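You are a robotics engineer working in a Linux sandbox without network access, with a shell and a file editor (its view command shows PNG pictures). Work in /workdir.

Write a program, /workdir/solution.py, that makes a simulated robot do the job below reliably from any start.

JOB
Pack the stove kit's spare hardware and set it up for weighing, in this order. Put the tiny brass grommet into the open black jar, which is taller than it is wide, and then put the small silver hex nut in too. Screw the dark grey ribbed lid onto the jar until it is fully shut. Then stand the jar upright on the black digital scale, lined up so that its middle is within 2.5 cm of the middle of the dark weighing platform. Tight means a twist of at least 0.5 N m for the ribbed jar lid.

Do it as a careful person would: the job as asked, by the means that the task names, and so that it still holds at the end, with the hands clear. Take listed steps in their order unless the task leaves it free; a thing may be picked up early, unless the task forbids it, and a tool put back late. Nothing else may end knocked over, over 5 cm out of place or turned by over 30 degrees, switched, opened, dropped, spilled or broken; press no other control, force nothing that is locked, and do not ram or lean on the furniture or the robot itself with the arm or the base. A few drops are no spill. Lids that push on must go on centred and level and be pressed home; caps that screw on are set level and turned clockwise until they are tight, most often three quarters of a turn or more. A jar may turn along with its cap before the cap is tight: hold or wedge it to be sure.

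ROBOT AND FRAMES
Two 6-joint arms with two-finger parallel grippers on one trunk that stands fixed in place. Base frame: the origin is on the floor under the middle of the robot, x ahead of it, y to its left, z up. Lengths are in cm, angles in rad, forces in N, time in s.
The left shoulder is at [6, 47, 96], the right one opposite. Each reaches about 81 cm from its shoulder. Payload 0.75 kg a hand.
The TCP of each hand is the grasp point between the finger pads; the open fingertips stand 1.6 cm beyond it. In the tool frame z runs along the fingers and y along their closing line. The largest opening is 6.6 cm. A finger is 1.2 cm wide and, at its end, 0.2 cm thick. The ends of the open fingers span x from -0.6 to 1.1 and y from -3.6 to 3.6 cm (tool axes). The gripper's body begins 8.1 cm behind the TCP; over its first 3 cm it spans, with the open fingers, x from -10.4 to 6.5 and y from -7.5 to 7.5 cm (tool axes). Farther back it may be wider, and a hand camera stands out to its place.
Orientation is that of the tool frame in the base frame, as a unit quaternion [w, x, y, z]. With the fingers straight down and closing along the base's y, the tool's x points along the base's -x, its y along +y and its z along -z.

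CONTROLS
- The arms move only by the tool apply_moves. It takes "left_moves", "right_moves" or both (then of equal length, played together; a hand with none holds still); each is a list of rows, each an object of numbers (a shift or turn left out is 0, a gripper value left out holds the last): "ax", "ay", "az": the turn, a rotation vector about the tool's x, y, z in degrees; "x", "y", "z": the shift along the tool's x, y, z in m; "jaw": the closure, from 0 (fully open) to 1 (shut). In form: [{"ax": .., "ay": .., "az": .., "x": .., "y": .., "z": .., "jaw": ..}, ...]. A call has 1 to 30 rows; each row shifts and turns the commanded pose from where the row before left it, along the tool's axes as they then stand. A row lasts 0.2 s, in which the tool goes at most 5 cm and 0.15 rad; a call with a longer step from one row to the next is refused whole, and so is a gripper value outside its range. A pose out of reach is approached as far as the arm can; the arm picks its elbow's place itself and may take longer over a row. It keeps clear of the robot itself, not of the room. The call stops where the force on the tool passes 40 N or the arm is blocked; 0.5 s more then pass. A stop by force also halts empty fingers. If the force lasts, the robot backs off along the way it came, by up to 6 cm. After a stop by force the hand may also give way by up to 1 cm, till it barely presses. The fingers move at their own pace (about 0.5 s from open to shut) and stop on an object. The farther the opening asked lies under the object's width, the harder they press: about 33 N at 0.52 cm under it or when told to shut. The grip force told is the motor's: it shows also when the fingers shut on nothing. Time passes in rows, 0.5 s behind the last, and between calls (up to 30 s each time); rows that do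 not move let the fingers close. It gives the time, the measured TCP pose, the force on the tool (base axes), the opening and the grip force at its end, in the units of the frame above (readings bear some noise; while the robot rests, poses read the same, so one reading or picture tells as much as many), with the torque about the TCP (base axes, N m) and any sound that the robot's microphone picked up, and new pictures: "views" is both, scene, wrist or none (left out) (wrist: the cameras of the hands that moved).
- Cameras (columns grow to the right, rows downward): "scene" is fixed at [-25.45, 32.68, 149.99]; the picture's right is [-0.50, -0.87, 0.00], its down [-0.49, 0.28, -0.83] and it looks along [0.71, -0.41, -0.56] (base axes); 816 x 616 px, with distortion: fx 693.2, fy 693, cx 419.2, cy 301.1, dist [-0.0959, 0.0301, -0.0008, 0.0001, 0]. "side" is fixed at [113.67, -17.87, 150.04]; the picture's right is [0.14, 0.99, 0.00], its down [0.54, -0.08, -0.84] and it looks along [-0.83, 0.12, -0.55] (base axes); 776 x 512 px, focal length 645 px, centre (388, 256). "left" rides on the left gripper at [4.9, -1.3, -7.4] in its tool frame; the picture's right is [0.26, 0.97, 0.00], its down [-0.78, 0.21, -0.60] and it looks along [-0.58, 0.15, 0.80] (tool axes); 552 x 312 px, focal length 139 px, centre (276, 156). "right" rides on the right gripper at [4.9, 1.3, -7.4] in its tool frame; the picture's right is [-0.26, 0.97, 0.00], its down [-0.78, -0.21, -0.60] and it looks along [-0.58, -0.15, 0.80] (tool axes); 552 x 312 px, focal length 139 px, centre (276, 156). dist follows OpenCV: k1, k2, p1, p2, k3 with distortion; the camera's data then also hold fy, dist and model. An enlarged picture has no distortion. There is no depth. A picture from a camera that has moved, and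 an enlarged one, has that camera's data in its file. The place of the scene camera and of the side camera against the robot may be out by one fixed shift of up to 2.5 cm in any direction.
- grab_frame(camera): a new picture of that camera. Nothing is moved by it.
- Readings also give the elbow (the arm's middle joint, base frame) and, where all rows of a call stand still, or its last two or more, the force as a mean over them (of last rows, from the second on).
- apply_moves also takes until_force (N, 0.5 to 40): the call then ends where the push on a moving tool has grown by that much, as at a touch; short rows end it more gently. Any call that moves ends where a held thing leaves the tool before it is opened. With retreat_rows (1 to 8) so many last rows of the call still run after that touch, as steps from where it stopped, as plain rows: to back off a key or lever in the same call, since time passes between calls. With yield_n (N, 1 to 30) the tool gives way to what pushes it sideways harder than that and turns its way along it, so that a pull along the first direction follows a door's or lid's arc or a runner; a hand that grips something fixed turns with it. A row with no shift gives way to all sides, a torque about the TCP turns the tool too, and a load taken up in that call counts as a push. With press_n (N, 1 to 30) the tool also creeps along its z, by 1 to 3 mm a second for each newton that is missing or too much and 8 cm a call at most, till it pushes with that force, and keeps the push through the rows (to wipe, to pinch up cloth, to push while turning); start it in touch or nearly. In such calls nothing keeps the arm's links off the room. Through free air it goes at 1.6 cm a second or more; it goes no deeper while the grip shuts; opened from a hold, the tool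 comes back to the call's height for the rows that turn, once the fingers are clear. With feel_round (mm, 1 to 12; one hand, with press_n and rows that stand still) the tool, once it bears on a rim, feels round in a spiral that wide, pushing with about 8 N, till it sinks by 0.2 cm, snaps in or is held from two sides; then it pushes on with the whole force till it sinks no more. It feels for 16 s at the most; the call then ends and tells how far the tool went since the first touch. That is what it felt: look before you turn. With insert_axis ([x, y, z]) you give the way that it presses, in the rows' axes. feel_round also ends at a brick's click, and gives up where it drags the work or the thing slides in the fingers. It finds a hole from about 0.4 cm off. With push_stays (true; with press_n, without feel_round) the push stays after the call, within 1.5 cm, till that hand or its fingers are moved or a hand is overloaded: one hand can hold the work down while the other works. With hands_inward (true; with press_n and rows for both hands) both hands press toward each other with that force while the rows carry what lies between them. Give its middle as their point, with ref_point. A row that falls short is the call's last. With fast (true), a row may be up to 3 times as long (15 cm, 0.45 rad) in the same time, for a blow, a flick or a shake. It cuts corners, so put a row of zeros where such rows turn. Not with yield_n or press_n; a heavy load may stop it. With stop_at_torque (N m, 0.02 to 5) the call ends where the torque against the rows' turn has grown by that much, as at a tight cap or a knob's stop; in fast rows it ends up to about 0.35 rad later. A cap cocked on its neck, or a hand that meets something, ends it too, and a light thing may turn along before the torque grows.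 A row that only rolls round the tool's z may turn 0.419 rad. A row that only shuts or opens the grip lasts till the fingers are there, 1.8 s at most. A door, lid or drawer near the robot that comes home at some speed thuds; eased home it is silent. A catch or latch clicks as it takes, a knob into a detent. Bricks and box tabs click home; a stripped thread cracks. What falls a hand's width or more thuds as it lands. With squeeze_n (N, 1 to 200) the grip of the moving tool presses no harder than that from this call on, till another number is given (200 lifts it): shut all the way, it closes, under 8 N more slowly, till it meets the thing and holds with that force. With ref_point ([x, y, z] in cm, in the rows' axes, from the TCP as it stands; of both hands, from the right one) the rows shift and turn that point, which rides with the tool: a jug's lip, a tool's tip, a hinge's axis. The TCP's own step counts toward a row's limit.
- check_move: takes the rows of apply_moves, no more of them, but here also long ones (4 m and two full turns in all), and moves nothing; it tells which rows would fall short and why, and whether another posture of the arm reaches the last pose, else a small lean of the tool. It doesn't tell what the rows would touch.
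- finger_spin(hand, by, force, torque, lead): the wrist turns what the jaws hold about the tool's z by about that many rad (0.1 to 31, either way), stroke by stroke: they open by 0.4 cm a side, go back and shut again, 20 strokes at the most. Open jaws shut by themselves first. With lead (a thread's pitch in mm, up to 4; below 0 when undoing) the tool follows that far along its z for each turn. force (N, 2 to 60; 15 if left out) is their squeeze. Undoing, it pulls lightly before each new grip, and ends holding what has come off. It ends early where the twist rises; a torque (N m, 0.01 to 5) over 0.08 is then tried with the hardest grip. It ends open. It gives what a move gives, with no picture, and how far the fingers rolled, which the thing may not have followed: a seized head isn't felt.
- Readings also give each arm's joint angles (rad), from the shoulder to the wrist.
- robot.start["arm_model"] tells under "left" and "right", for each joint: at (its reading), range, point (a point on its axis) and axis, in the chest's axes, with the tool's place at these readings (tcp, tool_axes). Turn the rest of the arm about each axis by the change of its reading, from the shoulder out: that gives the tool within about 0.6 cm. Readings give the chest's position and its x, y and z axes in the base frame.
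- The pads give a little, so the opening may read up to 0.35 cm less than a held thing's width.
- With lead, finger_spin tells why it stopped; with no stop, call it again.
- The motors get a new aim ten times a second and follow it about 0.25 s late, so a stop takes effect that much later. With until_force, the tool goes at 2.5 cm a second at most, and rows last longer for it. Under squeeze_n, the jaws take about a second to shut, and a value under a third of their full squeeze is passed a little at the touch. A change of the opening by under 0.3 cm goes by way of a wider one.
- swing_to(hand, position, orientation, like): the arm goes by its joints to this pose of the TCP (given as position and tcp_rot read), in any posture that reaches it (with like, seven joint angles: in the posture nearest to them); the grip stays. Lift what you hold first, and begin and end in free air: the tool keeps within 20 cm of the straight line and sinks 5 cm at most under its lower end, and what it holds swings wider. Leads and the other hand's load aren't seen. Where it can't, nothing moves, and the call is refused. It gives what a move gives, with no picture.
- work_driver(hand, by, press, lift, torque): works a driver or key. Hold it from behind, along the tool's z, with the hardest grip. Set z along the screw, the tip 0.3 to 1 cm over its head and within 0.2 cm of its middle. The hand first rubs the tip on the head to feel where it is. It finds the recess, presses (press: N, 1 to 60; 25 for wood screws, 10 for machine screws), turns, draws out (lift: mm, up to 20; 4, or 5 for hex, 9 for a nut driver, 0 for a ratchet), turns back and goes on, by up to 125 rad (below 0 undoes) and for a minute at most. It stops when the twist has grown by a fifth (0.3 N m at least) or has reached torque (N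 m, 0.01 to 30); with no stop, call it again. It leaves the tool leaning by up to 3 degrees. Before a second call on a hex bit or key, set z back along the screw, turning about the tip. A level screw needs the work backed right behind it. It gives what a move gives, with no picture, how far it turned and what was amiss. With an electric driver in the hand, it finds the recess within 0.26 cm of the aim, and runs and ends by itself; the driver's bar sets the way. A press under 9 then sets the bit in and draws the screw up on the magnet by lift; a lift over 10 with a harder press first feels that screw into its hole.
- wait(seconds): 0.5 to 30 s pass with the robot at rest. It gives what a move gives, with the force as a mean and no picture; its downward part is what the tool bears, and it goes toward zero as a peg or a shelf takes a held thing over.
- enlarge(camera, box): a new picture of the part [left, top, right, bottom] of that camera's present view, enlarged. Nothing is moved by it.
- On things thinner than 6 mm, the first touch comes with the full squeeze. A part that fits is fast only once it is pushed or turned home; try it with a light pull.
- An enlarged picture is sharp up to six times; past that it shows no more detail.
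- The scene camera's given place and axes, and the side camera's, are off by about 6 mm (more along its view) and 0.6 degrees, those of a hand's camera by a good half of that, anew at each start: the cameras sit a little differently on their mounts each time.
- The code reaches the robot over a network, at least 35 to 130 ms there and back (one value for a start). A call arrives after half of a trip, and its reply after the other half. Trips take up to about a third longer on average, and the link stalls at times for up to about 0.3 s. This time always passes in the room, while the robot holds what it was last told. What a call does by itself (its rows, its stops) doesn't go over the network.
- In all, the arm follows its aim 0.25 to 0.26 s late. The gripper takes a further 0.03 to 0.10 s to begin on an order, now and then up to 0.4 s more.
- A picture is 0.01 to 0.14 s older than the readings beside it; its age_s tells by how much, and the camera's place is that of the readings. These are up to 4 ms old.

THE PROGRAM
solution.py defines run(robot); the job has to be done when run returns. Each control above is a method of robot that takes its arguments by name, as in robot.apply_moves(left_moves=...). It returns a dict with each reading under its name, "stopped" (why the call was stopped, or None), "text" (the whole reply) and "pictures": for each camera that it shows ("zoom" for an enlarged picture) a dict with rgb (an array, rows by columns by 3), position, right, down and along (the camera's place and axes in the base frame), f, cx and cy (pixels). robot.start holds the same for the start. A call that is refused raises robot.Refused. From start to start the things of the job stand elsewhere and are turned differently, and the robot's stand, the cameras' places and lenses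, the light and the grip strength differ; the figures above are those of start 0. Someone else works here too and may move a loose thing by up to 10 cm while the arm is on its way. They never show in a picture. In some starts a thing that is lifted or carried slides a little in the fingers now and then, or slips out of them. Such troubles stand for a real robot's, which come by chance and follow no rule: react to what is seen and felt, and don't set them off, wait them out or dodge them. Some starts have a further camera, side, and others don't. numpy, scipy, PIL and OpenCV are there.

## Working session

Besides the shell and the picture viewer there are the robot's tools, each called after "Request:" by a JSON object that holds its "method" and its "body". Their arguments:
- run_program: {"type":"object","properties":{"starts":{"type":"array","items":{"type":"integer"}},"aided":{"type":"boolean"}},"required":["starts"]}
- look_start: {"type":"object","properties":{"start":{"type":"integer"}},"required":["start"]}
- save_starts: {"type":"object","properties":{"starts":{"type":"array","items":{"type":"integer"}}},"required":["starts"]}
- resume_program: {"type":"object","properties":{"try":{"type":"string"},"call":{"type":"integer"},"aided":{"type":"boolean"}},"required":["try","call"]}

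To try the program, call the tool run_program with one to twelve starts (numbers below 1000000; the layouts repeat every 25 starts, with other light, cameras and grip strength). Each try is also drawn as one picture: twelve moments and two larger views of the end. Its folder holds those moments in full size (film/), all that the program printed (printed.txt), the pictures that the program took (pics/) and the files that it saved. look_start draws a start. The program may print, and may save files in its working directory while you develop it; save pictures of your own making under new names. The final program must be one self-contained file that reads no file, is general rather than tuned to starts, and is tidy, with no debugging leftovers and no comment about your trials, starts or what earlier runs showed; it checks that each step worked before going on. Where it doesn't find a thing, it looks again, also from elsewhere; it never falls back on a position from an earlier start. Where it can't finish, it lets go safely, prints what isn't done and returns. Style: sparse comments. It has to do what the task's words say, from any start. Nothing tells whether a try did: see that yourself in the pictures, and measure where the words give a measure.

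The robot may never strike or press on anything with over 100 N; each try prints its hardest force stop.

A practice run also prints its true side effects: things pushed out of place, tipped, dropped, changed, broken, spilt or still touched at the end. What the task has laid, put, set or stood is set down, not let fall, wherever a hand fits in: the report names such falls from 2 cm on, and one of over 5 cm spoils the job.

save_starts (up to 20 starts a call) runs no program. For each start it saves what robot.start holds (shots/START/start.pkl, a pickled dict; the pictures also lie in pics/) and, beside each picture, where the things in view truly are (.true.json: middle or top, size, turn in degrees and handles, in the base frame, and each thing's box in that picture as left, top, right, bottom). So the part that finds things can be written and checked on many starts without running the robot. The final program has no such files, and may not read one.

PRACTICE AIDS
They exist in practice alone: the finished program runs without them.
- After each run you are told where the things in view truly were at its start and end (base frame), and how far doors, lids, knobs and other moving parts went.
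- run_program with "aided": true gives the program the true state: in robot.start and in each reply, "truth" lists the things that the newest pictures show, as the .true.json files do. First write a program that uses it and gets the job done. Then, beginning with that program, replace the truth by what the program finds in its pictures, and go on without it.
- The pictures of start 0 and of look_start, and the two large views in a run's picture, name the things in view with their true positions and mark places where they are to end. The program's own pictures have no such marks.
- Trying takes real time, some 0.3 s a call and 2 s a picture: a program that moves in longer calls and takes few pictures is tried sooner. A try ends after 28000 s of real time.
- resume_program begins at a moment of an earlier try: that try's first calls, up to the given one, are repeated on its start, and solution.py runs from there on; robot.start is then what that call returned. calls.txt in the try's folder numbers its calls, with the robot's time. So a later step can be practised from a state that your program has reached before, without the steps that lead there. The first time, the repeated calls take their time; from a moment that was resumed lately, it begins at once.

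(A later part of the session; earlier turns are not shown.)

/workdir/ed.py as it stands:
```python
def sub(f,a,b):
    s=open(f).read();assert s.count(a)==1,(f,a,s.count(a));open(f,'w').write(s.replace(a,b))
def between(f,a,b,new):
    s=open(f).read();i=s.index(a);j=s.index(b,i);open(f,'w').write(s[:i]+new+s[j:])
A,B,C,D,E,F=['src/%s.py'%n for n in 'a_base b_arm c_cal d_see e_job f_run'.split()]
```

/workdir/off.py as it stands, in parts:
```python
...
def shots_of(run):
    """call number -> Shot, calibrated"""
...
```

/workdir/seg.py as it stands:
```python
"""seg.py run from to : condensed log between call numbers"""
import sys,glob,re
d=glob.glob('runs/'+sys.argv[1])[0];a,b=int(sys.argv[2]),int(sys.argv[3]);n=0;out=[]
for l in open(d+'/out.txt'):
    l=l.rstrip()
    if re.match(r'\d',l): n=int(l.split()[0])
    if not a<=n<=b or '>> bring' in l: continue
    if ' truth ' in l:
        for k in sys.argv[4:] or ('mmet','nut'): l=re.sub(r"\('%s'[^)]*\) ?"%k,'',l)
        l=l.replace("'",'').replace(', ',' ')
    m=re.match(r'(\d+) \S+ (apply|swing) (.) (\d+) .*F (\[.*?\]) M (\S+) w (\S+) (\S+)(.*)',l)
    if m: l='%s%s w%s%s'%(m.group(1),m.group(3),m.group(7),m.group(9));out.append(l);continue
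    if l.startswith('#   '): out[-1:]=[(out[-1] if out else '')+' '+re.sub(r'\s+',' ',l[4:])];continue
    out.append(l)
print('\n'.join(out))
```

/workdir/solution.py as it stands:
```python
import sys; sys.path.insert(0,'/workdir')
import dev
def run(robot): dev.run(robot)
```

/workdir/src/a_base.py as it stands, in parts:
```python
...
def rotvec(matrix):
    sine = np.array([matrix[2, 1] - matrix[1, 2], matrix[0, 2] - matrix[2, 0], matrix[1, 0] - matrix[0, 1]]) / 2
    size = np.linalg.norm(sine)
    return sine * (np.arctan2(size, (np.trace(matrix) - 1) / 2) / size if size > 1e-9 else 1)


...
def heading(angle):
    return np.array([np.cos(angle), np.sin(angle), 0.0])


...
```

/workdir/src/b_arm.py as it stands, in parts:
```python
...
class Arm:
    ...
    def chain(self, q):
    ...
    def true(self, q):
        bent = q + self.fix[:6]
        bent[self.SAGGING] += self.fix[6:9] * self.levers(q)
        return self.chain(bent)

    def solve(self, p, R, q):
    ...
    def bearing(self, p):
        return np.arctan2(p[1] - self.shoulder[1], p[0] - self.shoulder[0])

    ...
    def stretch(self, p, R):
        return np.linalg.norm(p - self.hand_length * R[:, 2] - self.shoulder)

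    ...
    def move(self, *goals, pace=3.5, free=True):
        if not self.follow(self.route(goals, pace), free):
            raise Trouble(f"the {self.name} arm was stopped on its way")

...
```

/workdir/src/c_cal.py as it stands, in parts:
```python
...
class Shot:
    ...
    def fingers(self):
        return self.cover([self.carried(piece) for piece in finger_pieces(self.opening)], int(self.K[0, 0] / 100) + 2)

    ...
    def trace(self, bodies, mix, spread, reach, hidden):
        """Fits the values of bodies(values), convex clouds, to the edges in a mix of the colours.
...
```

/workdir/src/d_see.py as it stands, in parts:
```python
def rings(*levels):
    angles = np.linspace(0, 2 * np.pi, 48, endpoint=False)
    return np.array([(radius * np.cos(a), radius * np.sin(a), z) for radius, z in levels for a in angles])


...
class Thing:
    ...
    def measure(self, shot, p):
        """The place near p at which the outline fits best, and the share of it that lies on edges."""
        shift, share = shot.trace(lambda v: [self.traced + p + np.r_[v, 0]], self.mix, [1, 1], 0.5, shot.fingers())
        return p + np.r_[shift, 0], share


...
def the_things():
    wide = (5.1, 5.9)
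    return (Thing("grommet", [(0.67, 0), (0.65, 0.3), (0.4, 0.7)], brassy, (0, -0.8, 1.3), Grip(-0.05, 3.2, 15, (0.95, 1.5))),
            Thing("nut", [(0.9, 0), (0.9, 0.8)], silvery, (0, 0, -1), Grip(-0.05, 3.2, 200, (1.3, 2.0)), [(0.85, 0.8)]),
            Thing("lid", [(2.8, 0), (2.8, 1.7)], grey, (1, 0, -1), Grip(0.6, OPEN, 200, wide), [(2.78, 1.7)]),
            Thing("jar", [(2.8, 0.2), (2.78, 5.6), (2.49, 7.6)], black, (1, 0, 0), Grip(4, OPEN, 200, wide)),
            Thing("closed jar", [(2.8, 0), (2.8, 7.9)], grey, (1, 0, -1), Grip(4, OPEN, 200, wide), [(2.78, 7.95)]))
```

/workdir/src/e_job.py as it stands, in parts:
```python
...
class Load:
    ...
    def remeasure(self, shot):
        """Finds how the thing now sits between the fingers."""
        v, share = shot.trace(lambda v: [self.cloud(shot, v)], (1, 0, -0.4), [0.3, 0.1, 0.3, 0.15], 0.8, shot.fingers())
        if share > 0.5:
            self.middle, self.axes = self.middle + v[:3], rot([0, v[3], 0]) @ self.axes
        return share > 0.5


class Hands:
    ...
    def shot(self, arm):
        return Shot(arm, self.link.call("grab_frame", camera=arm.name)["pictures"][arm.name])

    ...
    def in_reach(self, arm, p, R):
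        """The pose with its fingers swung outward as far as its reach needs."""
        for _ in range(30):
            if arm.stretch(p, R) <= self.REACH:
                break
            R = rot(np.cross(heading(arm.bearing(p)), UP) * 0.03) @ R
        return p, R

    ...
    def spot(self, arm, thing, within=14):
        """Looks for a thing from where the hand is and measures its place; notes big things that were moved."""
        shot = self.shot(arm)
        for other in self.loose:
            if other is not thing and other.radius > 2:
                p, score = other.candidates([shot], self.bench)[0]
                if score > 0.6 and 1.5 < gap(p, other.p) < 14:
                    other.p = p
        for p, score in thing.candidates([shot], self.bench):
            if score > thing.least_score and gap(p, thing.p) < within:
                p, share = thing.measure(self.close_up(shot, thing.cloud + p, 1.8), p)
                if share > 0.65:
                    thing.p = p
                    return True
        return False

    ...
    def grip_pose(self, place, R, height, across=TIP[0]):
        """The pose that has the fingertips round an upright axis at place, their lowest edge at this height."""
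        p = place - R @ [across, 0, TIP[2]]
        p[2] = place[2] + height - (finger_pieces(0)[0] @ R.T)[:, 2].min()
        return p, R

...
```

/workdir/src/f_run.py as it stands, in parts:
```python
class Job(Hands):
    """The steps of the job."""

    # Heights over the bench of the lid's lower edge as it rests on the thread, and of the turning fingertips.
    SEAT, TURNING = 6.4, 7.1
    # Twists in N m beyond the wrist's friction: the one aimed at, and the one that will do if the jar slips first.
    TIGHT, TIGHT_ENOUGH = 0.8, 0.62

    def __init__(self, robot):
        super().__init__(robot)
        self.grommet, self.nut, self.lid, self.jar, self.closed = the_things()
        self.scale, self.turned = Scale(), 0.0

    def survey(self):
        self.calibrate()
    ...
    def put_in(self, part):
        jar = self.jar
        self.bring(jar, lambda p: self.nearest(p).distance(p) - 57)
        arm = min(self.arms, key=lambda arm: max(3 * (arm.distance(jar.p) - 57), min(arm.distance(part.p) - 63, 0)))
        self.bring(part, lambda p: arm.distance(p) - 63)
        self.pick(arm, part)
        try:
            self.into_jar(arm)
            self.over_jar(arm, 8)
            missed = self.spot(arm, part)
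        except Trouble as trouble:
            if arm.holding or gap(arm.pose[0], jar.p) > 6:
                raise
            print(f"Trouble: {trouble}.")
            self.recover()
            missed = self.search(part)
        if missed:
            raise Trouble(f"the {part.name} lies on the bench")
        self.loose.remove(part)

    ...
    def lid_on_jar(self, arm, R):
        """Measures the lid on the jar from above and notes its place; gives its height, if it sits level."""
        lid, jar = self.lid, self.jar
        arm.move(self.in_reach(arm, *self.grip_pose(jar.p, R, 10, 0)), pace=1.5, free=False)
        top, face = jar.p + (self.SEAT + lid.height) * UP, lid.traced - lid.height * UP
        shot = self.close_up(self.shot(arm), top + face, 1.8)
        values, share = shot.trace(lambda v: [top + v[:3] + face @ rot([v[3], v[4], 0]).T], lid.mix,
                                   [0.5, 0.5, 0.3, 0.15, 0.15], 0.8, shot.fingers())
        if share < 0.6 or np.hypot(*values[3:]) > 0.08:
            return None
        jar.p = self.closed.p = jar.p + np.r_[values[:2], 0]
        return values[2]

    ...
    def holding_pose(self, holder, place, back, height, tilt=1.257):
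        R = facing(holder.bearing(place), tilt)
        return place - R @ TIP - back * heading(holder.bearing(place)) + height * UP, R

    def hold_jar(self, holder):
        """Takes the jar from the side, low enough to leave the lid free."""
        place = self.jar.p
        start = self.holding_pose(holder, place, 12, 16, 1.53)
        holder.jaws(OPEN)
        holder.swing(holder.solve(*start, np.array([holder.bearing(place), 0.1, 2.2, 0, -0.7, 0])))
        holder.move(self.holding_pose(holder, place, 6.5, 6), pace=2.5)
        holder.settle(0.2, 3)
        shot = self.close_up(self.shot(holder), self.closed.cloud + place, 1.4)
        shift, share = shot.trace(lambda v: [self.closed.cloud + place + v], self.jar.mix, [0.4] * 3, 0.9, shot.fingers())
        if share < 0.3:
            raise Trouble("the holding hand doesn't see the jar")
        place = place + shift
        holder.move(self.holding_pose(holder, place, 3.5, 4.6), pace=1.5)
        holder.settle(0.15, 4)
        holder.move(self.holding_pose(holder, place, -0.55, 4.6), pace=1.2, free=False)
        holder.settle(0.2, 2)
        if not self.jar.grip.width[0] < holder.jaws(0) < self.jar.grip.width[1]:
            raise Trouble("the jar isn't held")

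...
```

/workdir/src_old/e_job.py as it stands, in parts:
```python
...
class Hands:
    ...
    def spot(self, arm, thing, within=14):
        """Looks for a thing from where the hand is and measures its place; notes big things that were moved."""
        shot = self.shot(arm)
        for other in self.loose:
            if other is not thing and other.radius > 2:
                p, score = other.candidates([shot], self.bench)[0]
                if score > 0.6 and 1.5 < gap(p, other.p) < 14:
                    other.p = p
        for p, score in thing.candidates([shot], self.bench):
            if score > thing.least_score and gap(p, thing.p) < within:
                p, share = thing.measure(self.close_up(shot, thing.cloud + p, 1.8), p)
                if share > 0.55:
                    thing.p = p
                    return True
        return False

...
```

```bash
cd /workdir && grep ^F /tmp/m.txt | awk '{print $9,$11,$13,$15}' | tr '\n' ';'; cat > t_hold.py <<'E'
from off import *
job,S=shots_of('016_start3')
h=job.arms[0];print(h.limits.T)
for r in (44,46,48,50,52,54,56,58,62,72):
    place=h.shoulder*[1,1,0]+r*heading(-1.1)+job.bench*UP
    out=[]
    for a in ((12,16,1.53),(9,16,1.53),(6.5,6,1.257),(3.5,4.6,1.257),(-.55,4.6,1.257)):
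        try: q=h.solve(*job.holding_pose(h,place,*a),np.array([h.bearing(place),.1,2.2,0,-.7,0]));out.append(str(q[[1,2,4]]))
        except Trouble: out.append('-----------------')
    print(r,*out)
E
python3 t_hold.py; python3 seg.py 016_start20 296 318 | cut -c1-100 | head -5; grep -A75 ">> turn_lid" runs/016_start9/out.txt | tail -1;  awk '/>> turn_lid/,/>> leave_jar/' runs/016_start9/out.txt | grep "^[0-9]" | tail -12 | cut -c1-150; awk '/>> turn_lid/,/>> leave_jar/' runs/016_start20/out.txt | grep "^[0-9]" | tail -9 | cut -c1-150; grep " truth " runs/016_start9/out.txt | awk '$1>140 && $1<230' | sed "s/('mmet[^)]*)//;s/('nut[^)]*)//"
```

```text
0.308 0.30 0.36 0.33;0.466 0.55 0.43 0.25;0.365 0.60 0.17 0.13;0.219 0.22 0.10 0.09;0.282 0.29 0.36 0.31;0.433 0.57 0.26 0.23;0.344 0.62 0.23 0.15;0.215 0.21 0.11 0.09;0.296 0.28 0.32 0.24;0.398 0.58 0.44 0.22;0.238 0.24 0.25 0.24;0.214 0.21 0.11 0.12;0.2 0.27 0.11 0.08;0.163 0.17 0.08 0.07;0.214 0.23 0.15 0.15;0.215 0.23 0.08 0.07;0.287 0.61 0.10 0.09;0.224 0.21 0.10 0.09;0.253 0.61 0.11 0.09;0.207 0.21 0.07 0.00;0.261 0.31 0.10 0.08;0.385 0.63 0.13 0.15;0.214 0.23 0.10 0.17;0.225 0.23 0.09 0.05;0.763 0.36 0.11 0.09;0.609 0.37 0.11 0.09;0.266 0.32 0.13 0.09;0.759 0.33 0.14 0.13;0.305 0.39 0.17 0.11;0.287 0.34 0.16 0.15;0.274 0.38 0.10 0.10;0.319 0.37 0.13 0.10;0.386 0.41 0.12 0.15;[[-3.05 -1.82  0.03 -3.05 -1.83 -3.05]
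 [ 3.05  1.22  3.11  3.05  2.2   3.05]]
44 ----------------- ----------------- ----------------- ----------------- -----------------
46 ----------------- ----------------- ----------------- ----------------- [ 0.21  2.44 -0.72]
48 ----------------- ----------------- ----------------- ----------------- [ 0.25  2.37 -0.69]
50 ----------------- ----------------- ----------------- [ 0.21  2.44 -0.72] [ 0.29  2.29 -0.65]
52 ----------------- ----------------- [ 0.14  2.47 -0.68] [ 0.25  2.37 -0.69] [ 0.33  2.22 -0.62]
54 ----------------- ----------------- [ 0.18  2.4  -0.65] [ 0.29  2.29 -0.65] [ 0.38  2.14 -0.58]
56 ----------------- [ 0.    2.43 -0.77] [ 0.23  2.33 -0.62] [ 0.33  2.22 -0.62] [ 0.42  2.05 -0.54]
58 [-0.02  2.46 -0.78] [ 0.06  2.36 -0.76] [ 0.27  2.25 -0.59] [ 0.37  2.14 -0.58] [ 0.46  1.97 -0.5 ]
62 [ 0.08  2.32 -0.75] [ 0.16  2.21 -0.71] [ 0.36  2.09 -0.52] [ 0.46  1.97 -0.5 ] [ 0.55  1.79 -0.41]
72 [ 0.34  1.93 -0.61] [ 0.42  1.8  -0.55] [ 0.59  1.65 -0.31] [ 0.7   1.5  -0.27] [ 0.82  1.26 -0.15]
296l w5.49 miss [-0.11 -0.01 -0.29] 0.013 h 8.691 q5 1.415
297l w5.49 miss [-0.11 -0.01 -0.29] 0.011 h 8.691 q5 1.415
298l w5.49 miss [-0.11 -0.01 -0.29] 0.01 h 8.691 q5 1.415
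299l w5.49 miss [-0.05 -0.01 -0.23] 0.006 h 8.631 q5 1.415
300l w6.37
208 299.8 apply r 2  [33.38, -3.03, 94.43] F [3.3, 5.3, 3.2] M -0.03 w 6.27 0.0
206 297.0 apply r 5  [33.33, -3.0, 94.43] F [-2.7, -5.3, 0.5] M 0.09 w 5.46 28.8
207 298.6 apply r 5  [33.32, -3.03, 94.45] F [-5.2, -6.6, -0.2] M 0.13 w 5.46 29.0
208 299.8 apply r 2  [33.38, -3.03, 94.43] F [3.3, 5.3, 3.2] M -0.03 w 6.27 0.0
209 302.7 apply r 12  [33.36, -3.03, 94.56] F [-8.7, -14.5, -5.9] M 0.0 w 6.27 0.1
210 303.9 apply r 2  [33.34, -3.05, 94.59] F [-8.4, -14.4, -0.7] M -0.03 w 5.48 28.3
211 305.5 apply r 5  [33.37, -2.97, 94.49] F [3.9, 5.7, 3.4] M 0.06 w 5.48 29.1
212 307.0 apply r 5  [33.36, -2.97, 94.48] F [1.3, 3.6, 2.3] M 0.27 w 5.48 29.8
213 308.6 apply r 5  [33.35, -2.98, 94.45] F [10.1, 13.3, 8.2] M 0.61 w 5.48 29.8
214 310.2 apply r 5  [33.35, -3.04, 94.41] F [-1.4, -5.9, -0.2] M 0.84 w 5.48 28.8
215 311.7 apply r 5  [33.74, -3.32, 94.39] F [3.5, 1.8, 4.5] M 0.48 w 5.48 28.7
216 312.7 apply r 2  [33.44, -3.13, 94.38] F [3.4, 5.1, 2.1] M 0.02 w 6.6 0.0
217 314.4 apply r 6  [33.41, -3.09, 97.18] F [3.4, 3.7, -0.2] M 0.03 w 6.6 0.2
303 378.2 apply l 4  [41.12, 10.69, 94.7] F [-3.9, 3.1, -4.6] M 0.02 w 6.37 0.1
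304 379.4 apply l 2  [41.11, 10.71, 94.73] F [-2.3, 3.8, 0.0] M 0.04 w 5.47 28.3
305 381.1 apply l 5  [41.2, 10.64, 94.67] F [7.8, -6.3, 3.1] M 0.07 w 5.47 28.1
306 382.6 apply l 5  [41.2, 10.65, 94.67] F [5.8, -5.5, 1.2] M 0.15 w 5.47 27.8
307 384.3 apply l 5  [41.2, 10.65, 94.67] F [-1.2, 0.1, -0.4] M 0.52 w 5.47 28.1
308 385.9 apply l 5  [41.22, 10.68, 94.68] F [1.8, -1.9, 0.8] M 0.79 w 5.47 27.6
309 387.5 apply l 5  [41.41, 10.94, 94.68] F [-2.3, 5.2, 0.0] M 0.46 w 5.47 27.8
310 388.7 apply l 2  [41.21, 10.71, 94.71] F [-0.6, 1.0, -1.6] M 0.03 w 6.59 0.2
311 390.5 apply l 6  [41.15, 10.73, 97.85] F [0.4, 0.0, -1.6] M -0.01 w 6.59 0.1
144 truth  (' jar', [33.0, -2.8, 89.8], 35.0, 0)  (' lid', [33.0, -2.8, 93.4], -71.0, 0)
147 truth  (' jar', [33.0, -2.8, 89.8], 35.0, 0)  (' lid', [33.0, -2.8, 93.4], -71.0, 0)
156 truth  (' jar', [33.0, -2.8, 89.8], 35.0, 0)  (' lid', [33.0, -2.8, 93.4], -71.0, 0)
167 truth  (' jar', [32.9, -2.9, 89.9], 35.0, 0)  (' lid', [32.9, -2.9, 93.5], -71.0, 0)
223 truth  (' jar', [33.3, -3.5, 89.8], 27.0, 0)  (' lid', [33.3, -3.5, 93.1], 20.0, 0)
227 truth  (' jar', [33.3, -3.5, 89.8], 27.0, 0)  (' lid', [33.3, -3.5, 93.1], 20.0, 0)
```

```bash
cd /workdir && cat > t_hold.py <<'E'
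from off import *
job,S=shots_of('016_start3')
h=job.arms[0];print(h.hand_length,h.points,h.shoulder)
place=h.shoulder*[1,1,0]+52*heading(-1.1)+job.bench*UP
p,R=job.holding_pose(h,place,12,16,1.53)
q=np.array([h.bearing(place),.1,2.2,0,-.7,0])
weight = np.array([1, 1, 1, 20, 20, 20])
for i in range(60):
    at, axes, J = h.true(q)
    error = np.r_[p - at, rotvec(R @ axes.T)] * weight
    if i%8==0: print(q,error)
    J = J * weight[:, None]
    step = np.linalg.solve(J.T @ J + 0.3 * np.eye(6), J.T @ error)
    q = q + step * min(1, 0.3 / np.abs(step).max())
for a in np.arange(2,3.12,.15):
    q=np.array([0,0,a,0,0,0]);p,R,_=h.chain(q);print(a,h.stretch(p,R))
E
python3 t_hold.py
```

```text
19.981543984387184 [[  6.01  47.01  91.18]
 [  6.01  47.01  95.98]
 [  9.72  42.72 126.03]
 [ 22.54  27.93 130.16]
 [ 28.95  20.54 132.22]
 [ 28.86  20.64 121.74]] [ 6.01 47.01 95.98]
[-1.1  0.1  2.2  0.  -0.7  0. ] [ -4.82 -80.24  -3.2    4.05   1.51 -44.87]
[-1.47 -1.6   3.19 -1.76 -1.77  1.56] [ -1.25 -27.39   4.33   1.4   -3.24 -15.33]
[-2.04 -2.6   2.68 -0.07 -1.64  3.03] [ 0.01 -0.02 -0.02  0.    0.   -0.01]
[-2.04 -2.6   2.68 -0.07 -1.64  3.03] [-0.  0.  0. -0.  0.  0.]
[-2.04 -2.6   2.68 -0.07 -1.64  3.03] [-0. -0.  0. -0.  0. -0.]
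[-2.04 -2.6   2.68 -0.07 -1.64  3.03] [ 0. -0.  0. -0.  0.  0.]
[-2.04 -2.6   2.68 -0.07 -1.64  3.03] [ 0. -0.  0.  0. -0.  0.]
[-2.04 -2.6   2.68 -0.07 -1.64  3.03] [ 0.  0. -0.  0. -0.  0.]
2.0 37.56749175029897
2.15 33.90119744751479
2.3 30.044478641914456
2.4499999999999997 26.0190992625245
2.5999999999999996 21.847835128408132
2.7499999999999996 17.55442612221
2.8999999999999995 13.163686812362569
3.0499999999999994 8.702369139581194
```

```bash
cd /workdir && python3 - <<'E'
from ed import *
sub(F,'np.array([holder.bearing(place), 0.1, 2.2, 0, -0.7, 0])','np.array([holder.bearing(place) * holder.axes[0, 2], 0.1, 2.2, 0, -0.7, 0])')
sub(F,'TIGHT, TIGHT_ENOUGH = 0.8, 0.62','TIGHT, TIGHT_ENOUGH = 0.7, 0.6')
sub(D,'''        shift, share = shot.trace(lambda v: [self.traced + p + np.r_[v, 0]], self.mix, [1, 1], 0.5, shot.fingers())
        return p + np.r_[shift, 0], share''','''        spread = [1, 1, 0.3 if self.radius > 2 else 0.01]
        shift, share = shot.trace(lambda v: [self.traced + p + v], self.mix, spread, 0.5, shot.fingers())
        return p + shift * [1, 1, 0], share''')
sub(D,"grey, (1, 0, -1), Grip(0.6, OPEN, 200, wide), [(2.78, 1.7)])","grey, (1, 0, -0.4), Grip(0.6, OPEN, 200, wide))")
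sub(D,"[(2.8, 0), (2.8, 7.9)], grey, (1, 0, -1), Grip(4, OPEN, 200, wide), [(2.78, 7.95)]))","[(2.8, 0), (2.8, 8)], grey, (1, 0, -0.4), Grip(4, OPEN, 200, wide)))")
sub(E,"(1, 0, -0.4), [0.3, 0.1, 0.3, 0.15]","self.thing.mix, [0.3, 0.1, 0.3, 0.15]")
sub(E,"if share > 0.65:","if share > 0.55:")
sub(F,"lid.traced - lid.height * UP","rings((2.78, 0))")
sub(F,"face @ rot([v[3], v[4], 0]).T], lid.mix,","face @ rot([v[3], v[4], 0]).T], (1, 0, -1),")
sub(F,"        lid, jar = self.lid, self.jar\n        arm.move(self.in_reach(arm, *self.grip_pose(jar.p, R, 10, 0)), pace=1.5, free=False)\n        top, face = jar.p + (self.SEAT + lid.height)","        jar = self.jar\n        arm.move(self.in_reach(arm, *self.grip_pose(jar.p, R, 10, 0)), pace=1.5, free=False)\n        top, face = jar.p + (self.SEAT + self.lid.height)")
E
cat > t_hold.py <<'E'
from off import *
job,S=shots_of('016_start3')
for h in job.arms:
  for r in (46,48,52,58,72):
    place=h.shoulder*[1,1,0]+r*heading(-1.1*h.side)+job.bench*UP
    out=[]
    for a in ((12,16,1.53),(6.5,6,1.257),(-.55,4.6,1.257)):
        try: q=h.solve(*job.holding_pose(h,place,*a),np.array([h.bearing(place)*h.axes[0,2],.1,2.2,0,-.7,0]));out.append(str(q))
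        except Trouble: out.append('-----------------')
    print(r,*out)
E
python3 t_hold.py; python3 seg.py 016_start3 112 167 | grep -v "^[0-9]*[lr] " | cut -c1-150
```

```text
46 [ 1.1  -0.44  2.85 -0.07 -0.76 -0.11] [ 1.1   0.    2.69 -0.07 -0.76 -0.11] [ 1.1   0.21  2.44 -0.07 -0.72 -0.11]
48 [ 1.1  -0.35  2.79 -0.07 -0.78 -0.11] [ 1.1   0.05  2.62 -0.07 -0.74 -0.11] [ 1.1   0.25  2.37 -0.07 -0.69 -0.11]
52 [ 1.1  -0.21  2.67 -0.07 -0.8  -0.11] [ 1.1   0.14  2.48 -0.07 -0.68 -0.11] [ 1.1   0.33  2.22 -0.07 -0.62 -0.11]
58 [ 1.1  -0.02  2.46 -0.07 -0.78 -0.11] [ 1.1   0.27  2.25 -0.07 -0.59 -0.11] [ 1.1   0.46  1.97 -0.07 -0.5  -0.11]
72 [ 1.1   0.34  1.93 -0.07 -0.61 -0.11] [ 1.1   0.59  1.65 -0.07 -0.31 -0.11] [ 1.1   0.82  1.26 -0.07 -0.15 -0.11]
46 [ 1.1  -0.45  2.86  0.06 -0.83 -0.03] [ 1.1  -0.    2.69  0.06 -0.83 -0.03] [ 1.1   0.21  2.44  0.06 -0.8  -0.03]
48 [ 1.1  -0.36  2.8   0.06 -0.86 -0.03] [ 1.1   0.04  2.62  0.06 -0.81 -0.03] [ 1.1   0.25  2.37  0.06 -0.76 -0.03]
52 [ 1.1  -0.21  2.67  0.06 -0.88 -0.03] [ 1.1   0.13  2.48  0.06 -0.76 -0.03] [ 1.1   0.33  2.22  0.06 -0.69 -0.03]
58 [ 1.1  -0.03  2.47  0.06 -0.86 -0.03] [ 1.1   0.26  2.25  0.06 -0.66 -0.03] [ 1.1   0.45  1.97  0.06 -0.57 -0.03]
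72 [ 1.1   0.33  1.93  0.06 -0.68 -0.03] [ 1.1   0.59  1.65  0.06 -0.39 -0.03] [ 1.1   0.81  1.26  0.06 -0.22 -0.03]
112 truth ( jar [32.2 1.5 89.8] -89.0 0) ( lid [43.0 -2.0 86.8] -90.0 0)
# cand lid [43. -3.] 0.87 [66.  11.8] 0.18
# cand jar [32.4  0.6] 0.86 [22.4 -7.2] 0.29
# cand nut [48.2 14. ] 0.16 [21.8 -7. ] 0.13
# CHECKPOINT 3 call 112 time 173.1
# >> set_lid
# >> pick left jar
115 truth ( jar [32.2 1.5 89.8] -89.0 0) ( lid [43.0 -2.0 86.8] -90.0 0)
# cand lid [43.  -2.8] 0.87 [ 58.  -14.2] 0.22
# cand jar [32.6  0.6] 0.85 [23.2 -1. ] 0.30
# trace 116 [-0.104  0.08 ] 0.953
# >> confirm left jar
120 truth ( jar [32.2 1.5 89.8] -89.0 0) ( lid [43.0 -2.0 86.8] -90.0 0)
# trace 121 [-0.075 -0.005] 0.941
# >> take left jar [32.55  0.59 91.66] R(yaw -1.05 tilt 0.00)
# >> carry left [27.8  -1.6  86.06]
# >> set_down left [27.8  -1.6  86.06]
# >> lower left [27.8  -1.6  86.06]
# lowered -0.027
# >> pick right lid
137 truth ( jar [27.7 -0.9 89.8] -94.0 0) ( lid [43.0 -2.0 86.8] -90.0 0)
# cand jar [67.8  7.8] 0.16 [60.8  2.4] 0.16
# cand lid [43. -3.] 0.87 [ 58.6 -13.8] 0.25
# trace 138 [0.105 0.167] 0.964
# >> confirm right lid
142 truth ( jar [27.7 -0.9 89.8] -94.0 0) ( lid [43.0 -2.0 86.8] -90.0 0)
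# trace 143 [-0.067  0.079] 0.91
# >> take right lid [43.09 -2.86 88.32] R(yaw 0.87 tilt 0.08)
# >> lower_lid right
# >> over_jar right 6 -0.001
150 truth ( jar [27.7 -0.9 89.8] -94.0 0) ( lid [29.7 2.7 98.6] -76.0 1)
# cand jar [27.8 -1.4] 0.80 [21.6  0.8] 0.32
# trace 151 [-0.011 -0.062] 1.0
152 truth ( jar [27.7 -0.9 89.8] -94.0 0) ( lid [29.7 2.7 98.6] -76.0 1)
# trace 153 [ 0.002 -0.003  0.107 -0.006] 1.0
# >> lower right [27.79 -1.46 92.46]
# lowered 0.243
# >> lid_on_jar right R(yaw 1.12 tilt 0.07)
166 truth ( jar [27.8 -0.8 89.8] -93.0 0) ( lid [27.8 -0.8 93.4] -76.0 0)
# trace 167 [ 0.078  0.072  0.148  0.005 -0.004] 0.886
# CHECKPOINT 4 call 167 time 246.1
# >> tighten
```

Request:
{"method": "run_program", "body": {"starts": [9,3,20,21,15,8,14,23], "aided": true}}

```text
start 9: the program ran to its end; ended at 396 s after 271 calls; force stops 0; side effects: none; picture: runs/017_start9/film.png
truly, at the start (base frame, cm): brass grommet middle [32.5, 13.2, 86.4], turned 161.0 degrees; black parts jar middle [33.1, -2.9, 89.8], turned 35.0 degrees; nut middle [40.1, -10.2, 86.4], turned 139.0 degrees; scale platform top [62.2, -6.0, 87.8], turned -90.0 degrees; ribbed jar lid middle [43.0, -17.0, 86.8], turned -90.0 degrees; shallow black cup middle [52.8, 11.6, 87.1], turned -90.0 degrees; scale tare button middle [54.2, -10.3, 87.6], slid to -0.0 (shut 0.0, open 0.2); scale power button middle [54.2, -1.7, 87.6], slid to -0.0 (shut 0.0, open 0.2); teaspoon middle [50.5, -35.0, 86.7], turned -87.0 degrees; aluminium pot middle [61.1, 11.3, 89.1], turned -90.0 degrees; enamel mug middle [60.0, -32.0, 90.0], turned -120.0 degrees; aluminium heat sheet middle [59.4, 17.9, 86.1], turned -90.0 degrees; black digital scale middle [60.0, -6.0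, 86.9], turned -90.0 degrees; white bottle cap middle [64.0, -19.5, 86.7], turned -90.0 degrees
truly, at the end (base frame, cm): brass grommet middle [61.8, -7.5, 88.6], turned -170.0 degrees; black parts jar middle [62.2, -5.9, 91.6], turned -1.0 degrees; nut middle [62.4, -5.9, 88.6], turned 88.0 degrees; scale platform top [62.2, -6.0, 87.8], turned -90.0 degrees; teaspoon middle [50.5, -35.0, 86.7], turned -87.0 degrees; sponge middle [54.0, -51.5, 87.6]; enamel mug middle [60.0, -32.0, 90.0], turned -120.0 degrees; square mesh trivet middle [59.5, 44.5, 86.1], turned -82.0 degrees; shallow black cup middle [52.8, 11.6, 87.1], turned -90.0 degrees; lighter trigger middle [51.7, 64.0, 88.1], slid to -0.0 (shut 0.0, open 0.3); aluminium heat sheet middle [59.4, 17.9, 86.1], turned -90.0 degrees; scale tare button middle [54.2, -10.3, 87.6], slid to -0.0 (shut 0.0, open 0.2)
truly, parts that move: scale tare button slides from 0 (shut) to 2 (open) mm: -0 at the start, -0 to -0 on the way, -0 at the end; scale power button slides from 0 (shut) to 2 (open) mm: -0 at the start, -0 to -0 on the way, -0 at the end; lighter trigger slides from 0 (shut) to 3 (open) mm: -0 at the start, -0 to -0 on the way, -0 at the end; thermometer unit button slides from 0 (shut) to 2 (open) mm: -0 at the start, -0 to -0 on the way, -0 at the end; thermometer power button slides from 0 (shut) to 2 (open) mm: -0 at the start, -0 to -0 on the way, -0 at the end; kit bin lid turns from 0 (shut) to 110 (open) degrees: -0 at the start, -0 to -0 on the way, -0 at the end
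The job is done.

start 3: the program ran to its end; ended at 428 s after 279 calls; force stops 0; side effects: none; picture: runs/017_start3/film.png
truly, at the start (base frame, cm): brass grommet middle [27.4, 13.7, 86.4], turned 102.0 degrees; black parts jar middle [32.3, 1.6, 89.8], turned -88.0 degrees; nut middle [33.5, 8.1, 86.4], turned 148.0 degrees; scale platform top [62.2, 9.0, 87.8], turned -90.0 degrees; ribbed jar lid middle [43.0, -2.0, 86.8], turned -90.0 degrees; shallow black cup middle [52.8, 26.6, 87.1], turned -90.0 degrees; scale power button middle [54.2, 13.3, 87.6], slid to -0.0 (shut 0.0, open 0.2); teaspoon middle [50.5, -20.0, 86.7], turned -87.0 degrees; scale tare button middle [54.2, 4.7, 87.6], slid to -0.0 (shut 0.0, open 0.2); enamel mug middle [60.0, -17.0, 90.0], turned -120.0 degrees; aluminium pot middle [61.1, 26.3, 89.1], turned -90.0 degrees; aluminium heat sheet middle [59.4, 32.9, 86.1], turned -90.0 degrees; black digital scale middle [60.0, 9.0, 86.9], turned -90.0 degrees; white bottle cap middle [64.0, -4.5, 86.7], turned -90.0 degrees
truly, at the end (base frame, cm): brass grommet middle [62.4, 9.1, 88.6], turned 116.0 degrees; black parts jar middle [62.5, 9.0, 91.6], turned -71.0 degrees; nut middle [63.6, 8.8, 89.0], turned -102.0 degrees; scale platform top [62.2, 9.0, 87.8], turned -90.0 degrees; sponge middle [54.0, -36.5, 87.6]; teaspoon middle [50.5, -20.0, 86.7], turned -87.0 degrees; shallow black cup middle [52.8, 26.6, 87.1], turned -90.0 degrees; aluminium heat sheet middle [59.4, 32.9, 86.1], turned -90.0 degrees; aluminium pot middle [61.1, 26.3, 89.1], turned -90.0 degrees; scale power button middle [54.2, 13.3, 87.6], slid to -0.0 (shut 0.0, open 0.2); enamel mug middle [60.0, -17.0, 90.0], turned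 -120.0 degrees; steel tea infuser middle [65.0, -28.5, 91.2], turned -90.0 degrees; small mesh pot stand middle [63.9, 36.8, 88.0], turned -62.0 degrees
truly, parts that move: scale power button slides from 0 (shut) to 2 (open) mm: -0 at the start, -0 to -0 on the way, -0 at the end; scale tare button slides from 0 (shut) to 2 (open) mm: -0 at the start, -0 to -0 on the way, -0 at the end; thermometer power button slides from 0 (shut) to 2 (open) mm: -0 at the start, -0 to -0 on the way, -0 at the end; thermometer unit button slides from 0 (shut) to 2 (open) mm: -0 at the start, -0 to -0 on the way, -0 at the end; kit bin lid turns from 0 (shut) to 110 (open) degrees: -0 at the start, -0 to -0 on the way, -0 at the end
The job is done.

start 20: the program ran to its end; ended at 393 s after 267 calls; force stops 0; side effects: none; picture: runs/017_start20/film.png
truly, at the start (base frame, cm): brass grommet middle [45.3, 26.1, 86.4], turned 170.0 degrees; black parts jar middle [44.7, 7.5, 89.8], turned -148.0 degrees; nut middle [33.7, -1.9, 86.4], turned -142.0 degrees; scale platform top [62.2, 9.0, 87.8], turned -90.0 degrees; ribbed jar lid middle [43.0, -2.0, 86.8], turned -90.0 degrees; scale power button middle [54.2, 13.3, 87.6], slid to -0.0 (shut 0.0, open 0.2); shallow black cup middle [52.8, 26.6, 87.1], turned -90.0 degrees; scale tare button middle [54.2, 4.7, 87.6], slid to -0.0 (shut 0.0, open 0.2); teaspoon middle [50.5, -20.0, 86.7], turned -87.0 degrees; aluminium pot middle [61.1, 26.3, 89.1], turned -90.0 degrees; black digital scale middle [60.0, 9.0, 86.9], turned -90.0 degrees; enamel mug middle [60.0, -17.0, 90.0], turned -120.0 degrees; aluminium heat sheet middle [59.4, 32.9, 86.1], turned -90.0 degrees; white bottle cap middle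 [64.0, -4.5, 86.7], turned -90.0 degrees
truly, at the end (base frame, cm): brass grommet middle [62.4, 9.0, 88.6], turned 147.0 degrees; black parts jar middle [62.3, 9.0, 91.6], turned -151.0 degrees; nut middle [62.3, 7.6, 89.0], turned -177.0 degrees; scale platform top [62.2, 9.0, 87.8], turned -90.0 degrees; sponge middle [54.0, -36.5, 87.6]; shallow black cup middle [52.8, 26.6, 87.1], turned -90.0 degrees; teaspoon middle [50.5, -20.0, 86.7], turned -87.0 degrees; aluminium heat sheet middle [59.4, 32.9, 86.1], turned -90.0 degrees; aluminium pot middle [61.1, 26.3, 89.1], turned -90.0 degrees; scale power button middle [54.2, 13.3, 87.6], slid to -0.0 (shut 0.0, open 0.2); small mesh pot stand middle [63.9, 36.8, 88.0], turned -62.0 degrees
truly, parts that move: scale power button slides from 0 (shut) to 2 (open) mm: -0 at the start, -0 to -0 on the way, -0 at the end; scale tare button slides from 0 (shut) to 2 (open) mm: -0 at the start, -0 to -0 on the way, -0 at the end; thermometer power button slides from 0 (shut) to 2 (open) mm: -0 at the start, -0 to -0 on the way, -0 at the end; thermometer unit button slides from 0 (shut) to 2 (open) mm: -0 at the start, -0 to -0 on the way, -0 at the end; kit bin lid turns from 0 (shut) to 110 (open) degrees: -0 at the start, -0 to -0 on the way, -0 at the end
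The job is done.

start 21: the program ran to its end; ended at 355 s after 243 calls; force stops 0; side effects: none; picture: runs/017_start21/film.png
truly, at the start (base frame, cm): brass grommet middle [31.0, 27.2, 86.4], turned -149.0 degrees; black parts jar middle [43.0, 10.6, 89.8], turned 1.0 degrees; nut middle [27.6, 10.3, 86.4], turned -90.0 degrees; scale platform top [67.2, 14.0, 87.8], turned -90.0 degrees; shallow black cup middle [57.8, 31.6, 87.1], turned -90.0 degrees; scale power button middle [59.2, 18.3, 87.6], slid to -0.0 (shut 0.0, open 0.2); ribbed jar lid middle [48.0, 3.0, 86.8], turned -90.0 degrees; scale tare button middle [59.2, 9.7, 87.6], slid to -0.0 (shut 0.0, open 0.2); aluminium pot middle [66.1, 31.3, 89.1], turned -90.0 degrees; aluminium heat sheet middle [64.4, 38.0, 86.1], turned -90.0 degrees; sponge middle [59.0, -31.5, 87.6]; black digital scale middle [65.0, 14.0, 86.9], turned -90.0 degrees
truly, at the end (base frame, cm): brass grommet middle [67.9, 13.7, 88.6], turned -139.0 degrees; black parts jar middle [67.3, 14.0, 91.6], turned 2.0 degrees; nut middle [67.0, 14.1, 89.0], turned -112.0 degrees; scale platform top [67.2, 14.0, 87.8], turned -90.0 degrees; shallow black cup middle [57.8, 31.6, 87.1], turned -90.0 degrees; sponge middle [59.0, -31.5, 87.6]; teaspoon middle [55.5, -15.0, 86.7], turned -87.0 degrees; scale power button middle [59.2, 18.3, 87.6], slid to -0.0 (shut 0.0, open 0.2); aluminium heat sheet middle [64.4, 38.0, 86.1], turned -90.0 degrees
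truly, parts that move: scale power button slides from 0 (shut) to 2 (open) mm: -0 at the start, -0 to -0 on the way, -0 at the end; scale tare button slides from 0 (shut) to 2 (open) mm: -0 at the start, -0 to -0 on the way, -0 at the end; thermometer unit button slides from 0 (shut) to 2 (open) mm: -0 at the start, -0 to -0 on the way, -0 at the end; thermometer power button slides from 0 (shut) to 2 (open) mm: -0 at the start, -0 to -0 on the way, -0 at the end; kit bin lid turns from 0 (shut) to 110 (open) degrees: -0 at the start, -0 to -0 on the way, -0 at the end
The job is done.

start 15: the program ran to its end; ended at 357 s after 263 calls; force stops 0; side effects: none; picture: runs/017_start15/film.png
truly, at the start (base frame, cm): brass grommet middle [27.6, -11.9, 86.4], turned -42.0 degrees; black parts jar middle [41.7, -10.6, 89.8], turned -172.0 degrees; nut middle [25.3, -16.0, 86.4], turned -51.0 degrees; scale platform top [62.2, -16.0, 87.8], turned -90.0 degrees; lighter trigger middle [51.7, 54.0, 88.1], slid to -0.0 (shut 0.0, open 0.3); ribbed jar lid middle [43.0, -27.0, 86.8], turned -90.0 degrees; green long lighter middle [51.9, 51.3, 87.0], turned -86.0 degrees; stopwatch start button middle [61.7, 54.2, 87.8], slid to -0.0 (shut 0.0, open 0.2); stopwatch reset button middle [62.2, 56.5, 87.8], slid to -0.0 (shut 0.0, open 0.2); teaspoon middle [50.5, -45.0, 86.7], turned -87.0 degrees; square mesh trivet middle [59.5, 34.5, 86.1], turned -82.0 degrees; scale tare button middle [54.2, -20.3, 87.6], slid to -0.0 (shut 0.0, open 0.2); grey stopwatch middle [63.5, 55.0, 86.8], turned -102.0 degrees; aluminium pot lid middle [64.5, 45.5, 87.0], turned -90.0 degrees; enamel mug middle [60.0, -42.0, 90.0], turned -120.0 degrees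; scale power button middle [54.2, -11.7, 87.6], slid to -0.0 (shut 0.0, open 0.2)
truly, at the end (base frame, cm): brass grommet middle [41.6, -10.9, 86.8], turned -64.0 degrees; black parts jar middle [41.9, -10.8, 89.8], turned -180.0 degrees; nut middle [41.6, -11.0, 87.5], turned -83.0 degrees; scale platform top [62.2, -16.0, 87.8], turned -90.0 degrees; ribbed jar lid middle [41.9, -10.8, 93.4], turned -84.0 degrees; teaspoon middle [50.5, -45.0, 86.7], turned -87.0 degrees; scale tare button middle [54.2, -20.3, 87.6], slid to -0.0 (shut 0.0, open 0.2); lighter trigger middle [51.7, 54.0, 88.1], slid to -0.0 (shut 0.0, open 0.3); enamel mug middle [60.0, -42.0, 90.0], turned -120.0 degrees; green long lighter middle [51.9, 51.3, 87.0], turned -86.0 degrees; square mesh trivet middle [59.5, 34.5, 86.1], turned -82.0 degrees; scale power button middle [54.2, -11.7, 87.6], slid to -0.0 (shut 0.0, open 0.2); sponge middle [54.0, -61.5, 87.6]; white bottle cap middle [64.0, -29.5, 86.7], turned -90.0 degrees; black digital scale middle [60.0, -16.0, 86.9], turned -90.0 degrees
truly, parts that move: lighter trigger slides from 0 (shut) to 3 (open) mm: -0 at the start, -0 to -0 on the way, -0 at the end; stopwatch start button slides from 0 (shut) to 2 (open) mm: -0 at the start, -0 to -0 on the way, -0 at the end; stopwatch reset button slides from 0 (shut) to 2 (open) mm: -0 at the start, -0 to -0 on the way, -0 at the end; scale tare button slides from 0 (shut) to 2 (open) mm: -0 at the start, -0 to -0 on the way, -0 at the end; scale power button slides from 0 (shut) to 2 (open) mm: -0 at the start, -0 to -0 on the way, -0 at the end; thermometer power button slides from 0 (shut) to 2 (open) mm: -0 at the start, -0 to -0 on the way, -0 at the end; thermometer unit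 button slides from 0 (shut) to 2 (open) mm: -0 at the start, -0 to -0 on the way, -0 at the end
Trouble: the lid doesn't sit level.
Trouble: the fingers didn't get down beside the lid.
Trouble: the lid isn't where it was.
Trouble: the lid wasn't found.
Not done: setting the lid on; screwing the lid tight; standing the jar on the scale.

start 8: the program ran to its end; ended at 498 s after 327 calls; force stops 0; side effects: none; picture: runs/017_start8/film.png
truly, at the start (base frame, cm): brass grommet middle [36.5, 19.5, 86.4], turned -12.0 degrees; black parts jar middle [44.8, 18.8, 89.8], turned -88.0 degrees; nut middle [26.8, 10.7, 86.4], turned -4.0 degrees; scale platform top [62.2, 19.0, 87.8], turned -90.0 degrees; shallow black cup middle [52.8, 36.6, 87.1], turned -90.0 degrees; scale power button middle [54.2, 23.3, 87.6], slid to -0.0 (shut 0.0, open 0.2); ribbed jar lid middle [43.0, 8.0, 86.8], turned -90.0 degrees; aluminium pot middle [61.1, 36.3, 89.1], turned -90.0 degrees; scale tare button middle [54.2, 14.7, 87.6], slid to -0.0 (shut 0.0, open 0.2); aluminium heat sheet middle [59.4, 43.0, 86.1], turned -90.0 degrees; black digital scale middle [60.0, 19.0, 86.9], turned -90.0 degrees; sponge middle [54.0, -26.5, 87.6]; small mesh pot stand middle [63.9, 46.8, 88.0], turned -62.0 degrees
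truly, at the end (base frame, cm): brass grommet middle [61.0, 19.2, 88.6], turned -33.0 degrees; black parts jar middle [61.9, 19.1, 91.6], turned -81.0 degrees; nut middle [63.2, 19.7, 89.0], turned 98.0 degrees; scale platform top [62.2, 19.0, 87.8], turned -90.0 degrees; shallow black cup middle [52.8, 36.6, 87.1], turned -90.0 degrees; sponge middle [54.0, -26.5, 87.6]; scale power button middle [54.2, 23.3, 87.6], slid to -0.0 (shut 0.0, open 0.2); aluminium pot middle [61.1, 36.3, 89.1], turned -90.0 degrees; aluminium heat sheet middle [59.4, 43.0, 86.1], turned -90.0 degrees; scale tare button middle [54.2, 14.7, 87.6], slid to -0.0 (shut 0.0, open 0.2); teaspoon middle [50.5, -10.0, 86.7], turned -87.0 degrees; ribbed jar lid middle [61.9, 19.1, 94.9], turned 19.0 degrees; black digital scale middle [60.0, 19.0, 86.9], turned -90.0 degrees; small mesh pot stand middle [63.9, 46.8, 88.0], turned -62.0 degrees
truly, parts that move: scale power button slides from 0 (shut) to 2 (open) mm: -0 at the start, -0 to -0 on the way, -0 at the end; scale tare button slides from 0 (shut) to 2 (open) mm: -0 at the start, -0 to -0 on the way, -0 at the end; thermometer power button slides from 0 (shut) to 2 (open) mm: -0 at the start, -0 to -0 on the way, -0 at the end; thermometer unit button slides from 0 (shut) to 2 (open) mm: -0 at the start, -0 to -0 on the way, -0 at the end; kit bin lid turns from 0 (shut) to 110 (open) degrees: -0 at the start, -0 to -0 on the way, -0 at the end
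Trouble: the fingers didn't get into the jar.
The job is done.

start 14: the program ran to its end; ended at 393 s after 268 calls; force stops 0; side effects: none; picture: runs/017_start14/film.png
truly, at the start (base frame, cm): brass grommet middle [34.4, 25.8, 86.4], turned -109.0 degrees; black parts jar middle [38.6, 19.2, 89.8], turned -74.0 degrees; nut middle [22.8, 7.7, 86.4], turned 53.0 degrees; scale platform top [62.2, 14.0, 87.8], turned -90.0 degrees; shallow black cup middle [52.8, 31.6, 87.1], turned -90.0 degrees; scale power button middle [54.2, 18.3, 87.6], slid to -0.0 (shut 0.0, open 0.2); ribbed jar lid middle [43.0, 3.0, 86.8], turned -90.0 degrees; aluminium pot middle [61.1, 31.3, 89.1], turned -90.0 degrees; scale tare button middle [54.2, 9.7, 87.6], slid to -0.0 (shut 0.0, open 0.2); aluminium heat sheet middle [59.4, 38.0, 86.1], turned -90.0 degrees; sponge middle [54.0, -31.5, 87.6]; black digital scale middle [60.0, 14.0, 86.9], turned -90.0 degrees; small mesh pot stand middle [63.9, 41.8, 88.0], turned -62.0 degrees
truly, at the end (base frame, cm): brass grommet middle [63.0, 14.3, 88.6], turned -91.0 degrees; black parts jar middle [62.4, 14.3, 91.6], turned -63.0 degrees; nut middle [62.1, 13.7, 89.0], turned 71.0 degrees; scale platform top [62.2, 14.0, 87.8], turned -90.0 degrees; shallow black cup middle [52.8, 31.6, 87.1], turned -90.0 degrees; sponge middle [54.0, -31.5, 87.6]; teaspoon middle [50.5, -15.0, 86.7], turned -87.0 degrees; scale power button middle [54.2, 18.3, 87.6], slid to -0.0 (shut 0.0, open 0.2); aluminium heat sheet middle [59.4, 38.0, 86.1], turned -90.0 degrees; aluminium pot middle [61.1, 31.3, 89.1], turned -90.0 degrees; small mesh pot stand middle [63.9, 41.8, 88.0], turned -62.0 degrees;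 scale tare button middle [54.2, 9.7, 87.6], slid to -0.0 (shut 0.0, open 0.2); ribbed jar lid middle [62.4, 14.3, 94.9], turned 29.0 degrees
truly, parts that move: scale power button slides from 0 (shut) to 2 (open) mm: -0 at the start, -0 to -0 on the way, -0 at the end; scale tare button slides from 0 (shut) to 2 (open) mm: -0 at the start, -0 to -0 on the way, -0 at the end; thermometer power button slides from 0 (shut) to 2 (open) mm: -0 at the start, -0 to -0 on the way, -0 at the end; thermometer unit button slides from 0 (shut) to 2 (open) mm: -0 at the start, -0 to -0 on the way, -0 at the end; kit bin lid turns from 0 (shut) to 110 (open) degrees: -0 at the start, -0 to -0 on the way, -0 at the end
The job is done.

start 23: the program ran to its end; ended at 406 s after 279 calls; force stops 0; side effects: none; picture: runs/017_start23/film.png
truly, at the start (base frame, cm): brass grommet middle [44.2, 11.1, 86.4], turned 126.0 degrees; black parts jar middle [43.0, 19.0, 89.8], turned -71.0 degrees; nut middle [35.0, 13.5, 86.4], turned 101.0 degrees; scale platform top [62.2, 14.0, 87.8], turned -90.0 degrees; ribbed jar lid middle [43.0, 3.0, 86.8], turned -90.0 degrees; scale power button middle [54.2, 18.3, 87.6], slid to -0.0 (shut 0.0, open 0.2); shallow black cup middle [52.8, 31.6, 87.1], turned -90.0 degrees; scale tare button middle [54.2, 9.7, 87.6], slid to -0.0 (shut 0.0, open 0.2); sponge middle [54.0, -31.5, 87.6]; black digital scale middle [60.0, 14.0, 86.9], turned -90.0 degrees; aluminium pot middle [61.1, 31.3, 89.1], turned -90.0 degrees; aluminium heat sheet middle [59.4, 38.0, 86.1], turned -90.0 degrees
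truly, at the end (base frame, cm): brass grommet middle [63.2, 13.2, 88.6], turned 76.0 degrees; black parts jar middle [62.2, 13.9, 91.6], turned -63.0 degrees; nut middle [61.7, 14.0, 88.6], turned 149.0 degrees; scale platform top [62.2, 14.0, 87.8], turned -90.0 degrees; shallow black cup middle [52.8, 31.6, 87.1], turned -90.0 degrees; sponge middle [54.0, -31.5, 87.6]; teaspoon middle [50.5, -15.0, 86.7], turned -87.0 degrees; scale power button middle [54.2, 18.3, 87.6], slid to -0.0 (shut 0.0, open 0.2); aluminium heat sheet middle [59.4, 38.0, 86.1], turned -90.0 degrees; aluminium pot middle [61.1, 31.3, 89.1], turned -90.0 degrees; small mesh pot stand middle [63.9, 41.8, 88.0], turned -62.0 degrees; scale tare button middle [54.2, 9.7, 87.6], slid to -0.0 (shut 0.0, open 0.2)
truly, parts that move: scale power button slides from 0 (shut) to 2 (open) mm: -0 at the start, -0 to -0 on the way, -0 at the end; scale tare button slides from 0 (shut) to 2 (open) mm: -0 at the start, -0 to -0 on the way, -0 at the end; thermometer power button slides from 0 (shut) to 2 (open) mm: -0 at the start, -0 to -0 on the way, -0 at the end; thermometer unit button slides from 0 (shut) to 2 (open) mm: -0 at the start, -0 to -0 on the way, -0 at the end; kit bin lid turns from 0 (shut) to 110 (open) degrees: -0 at the start, -0 to -0 on the way, -0 at the end
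The job is done.
```

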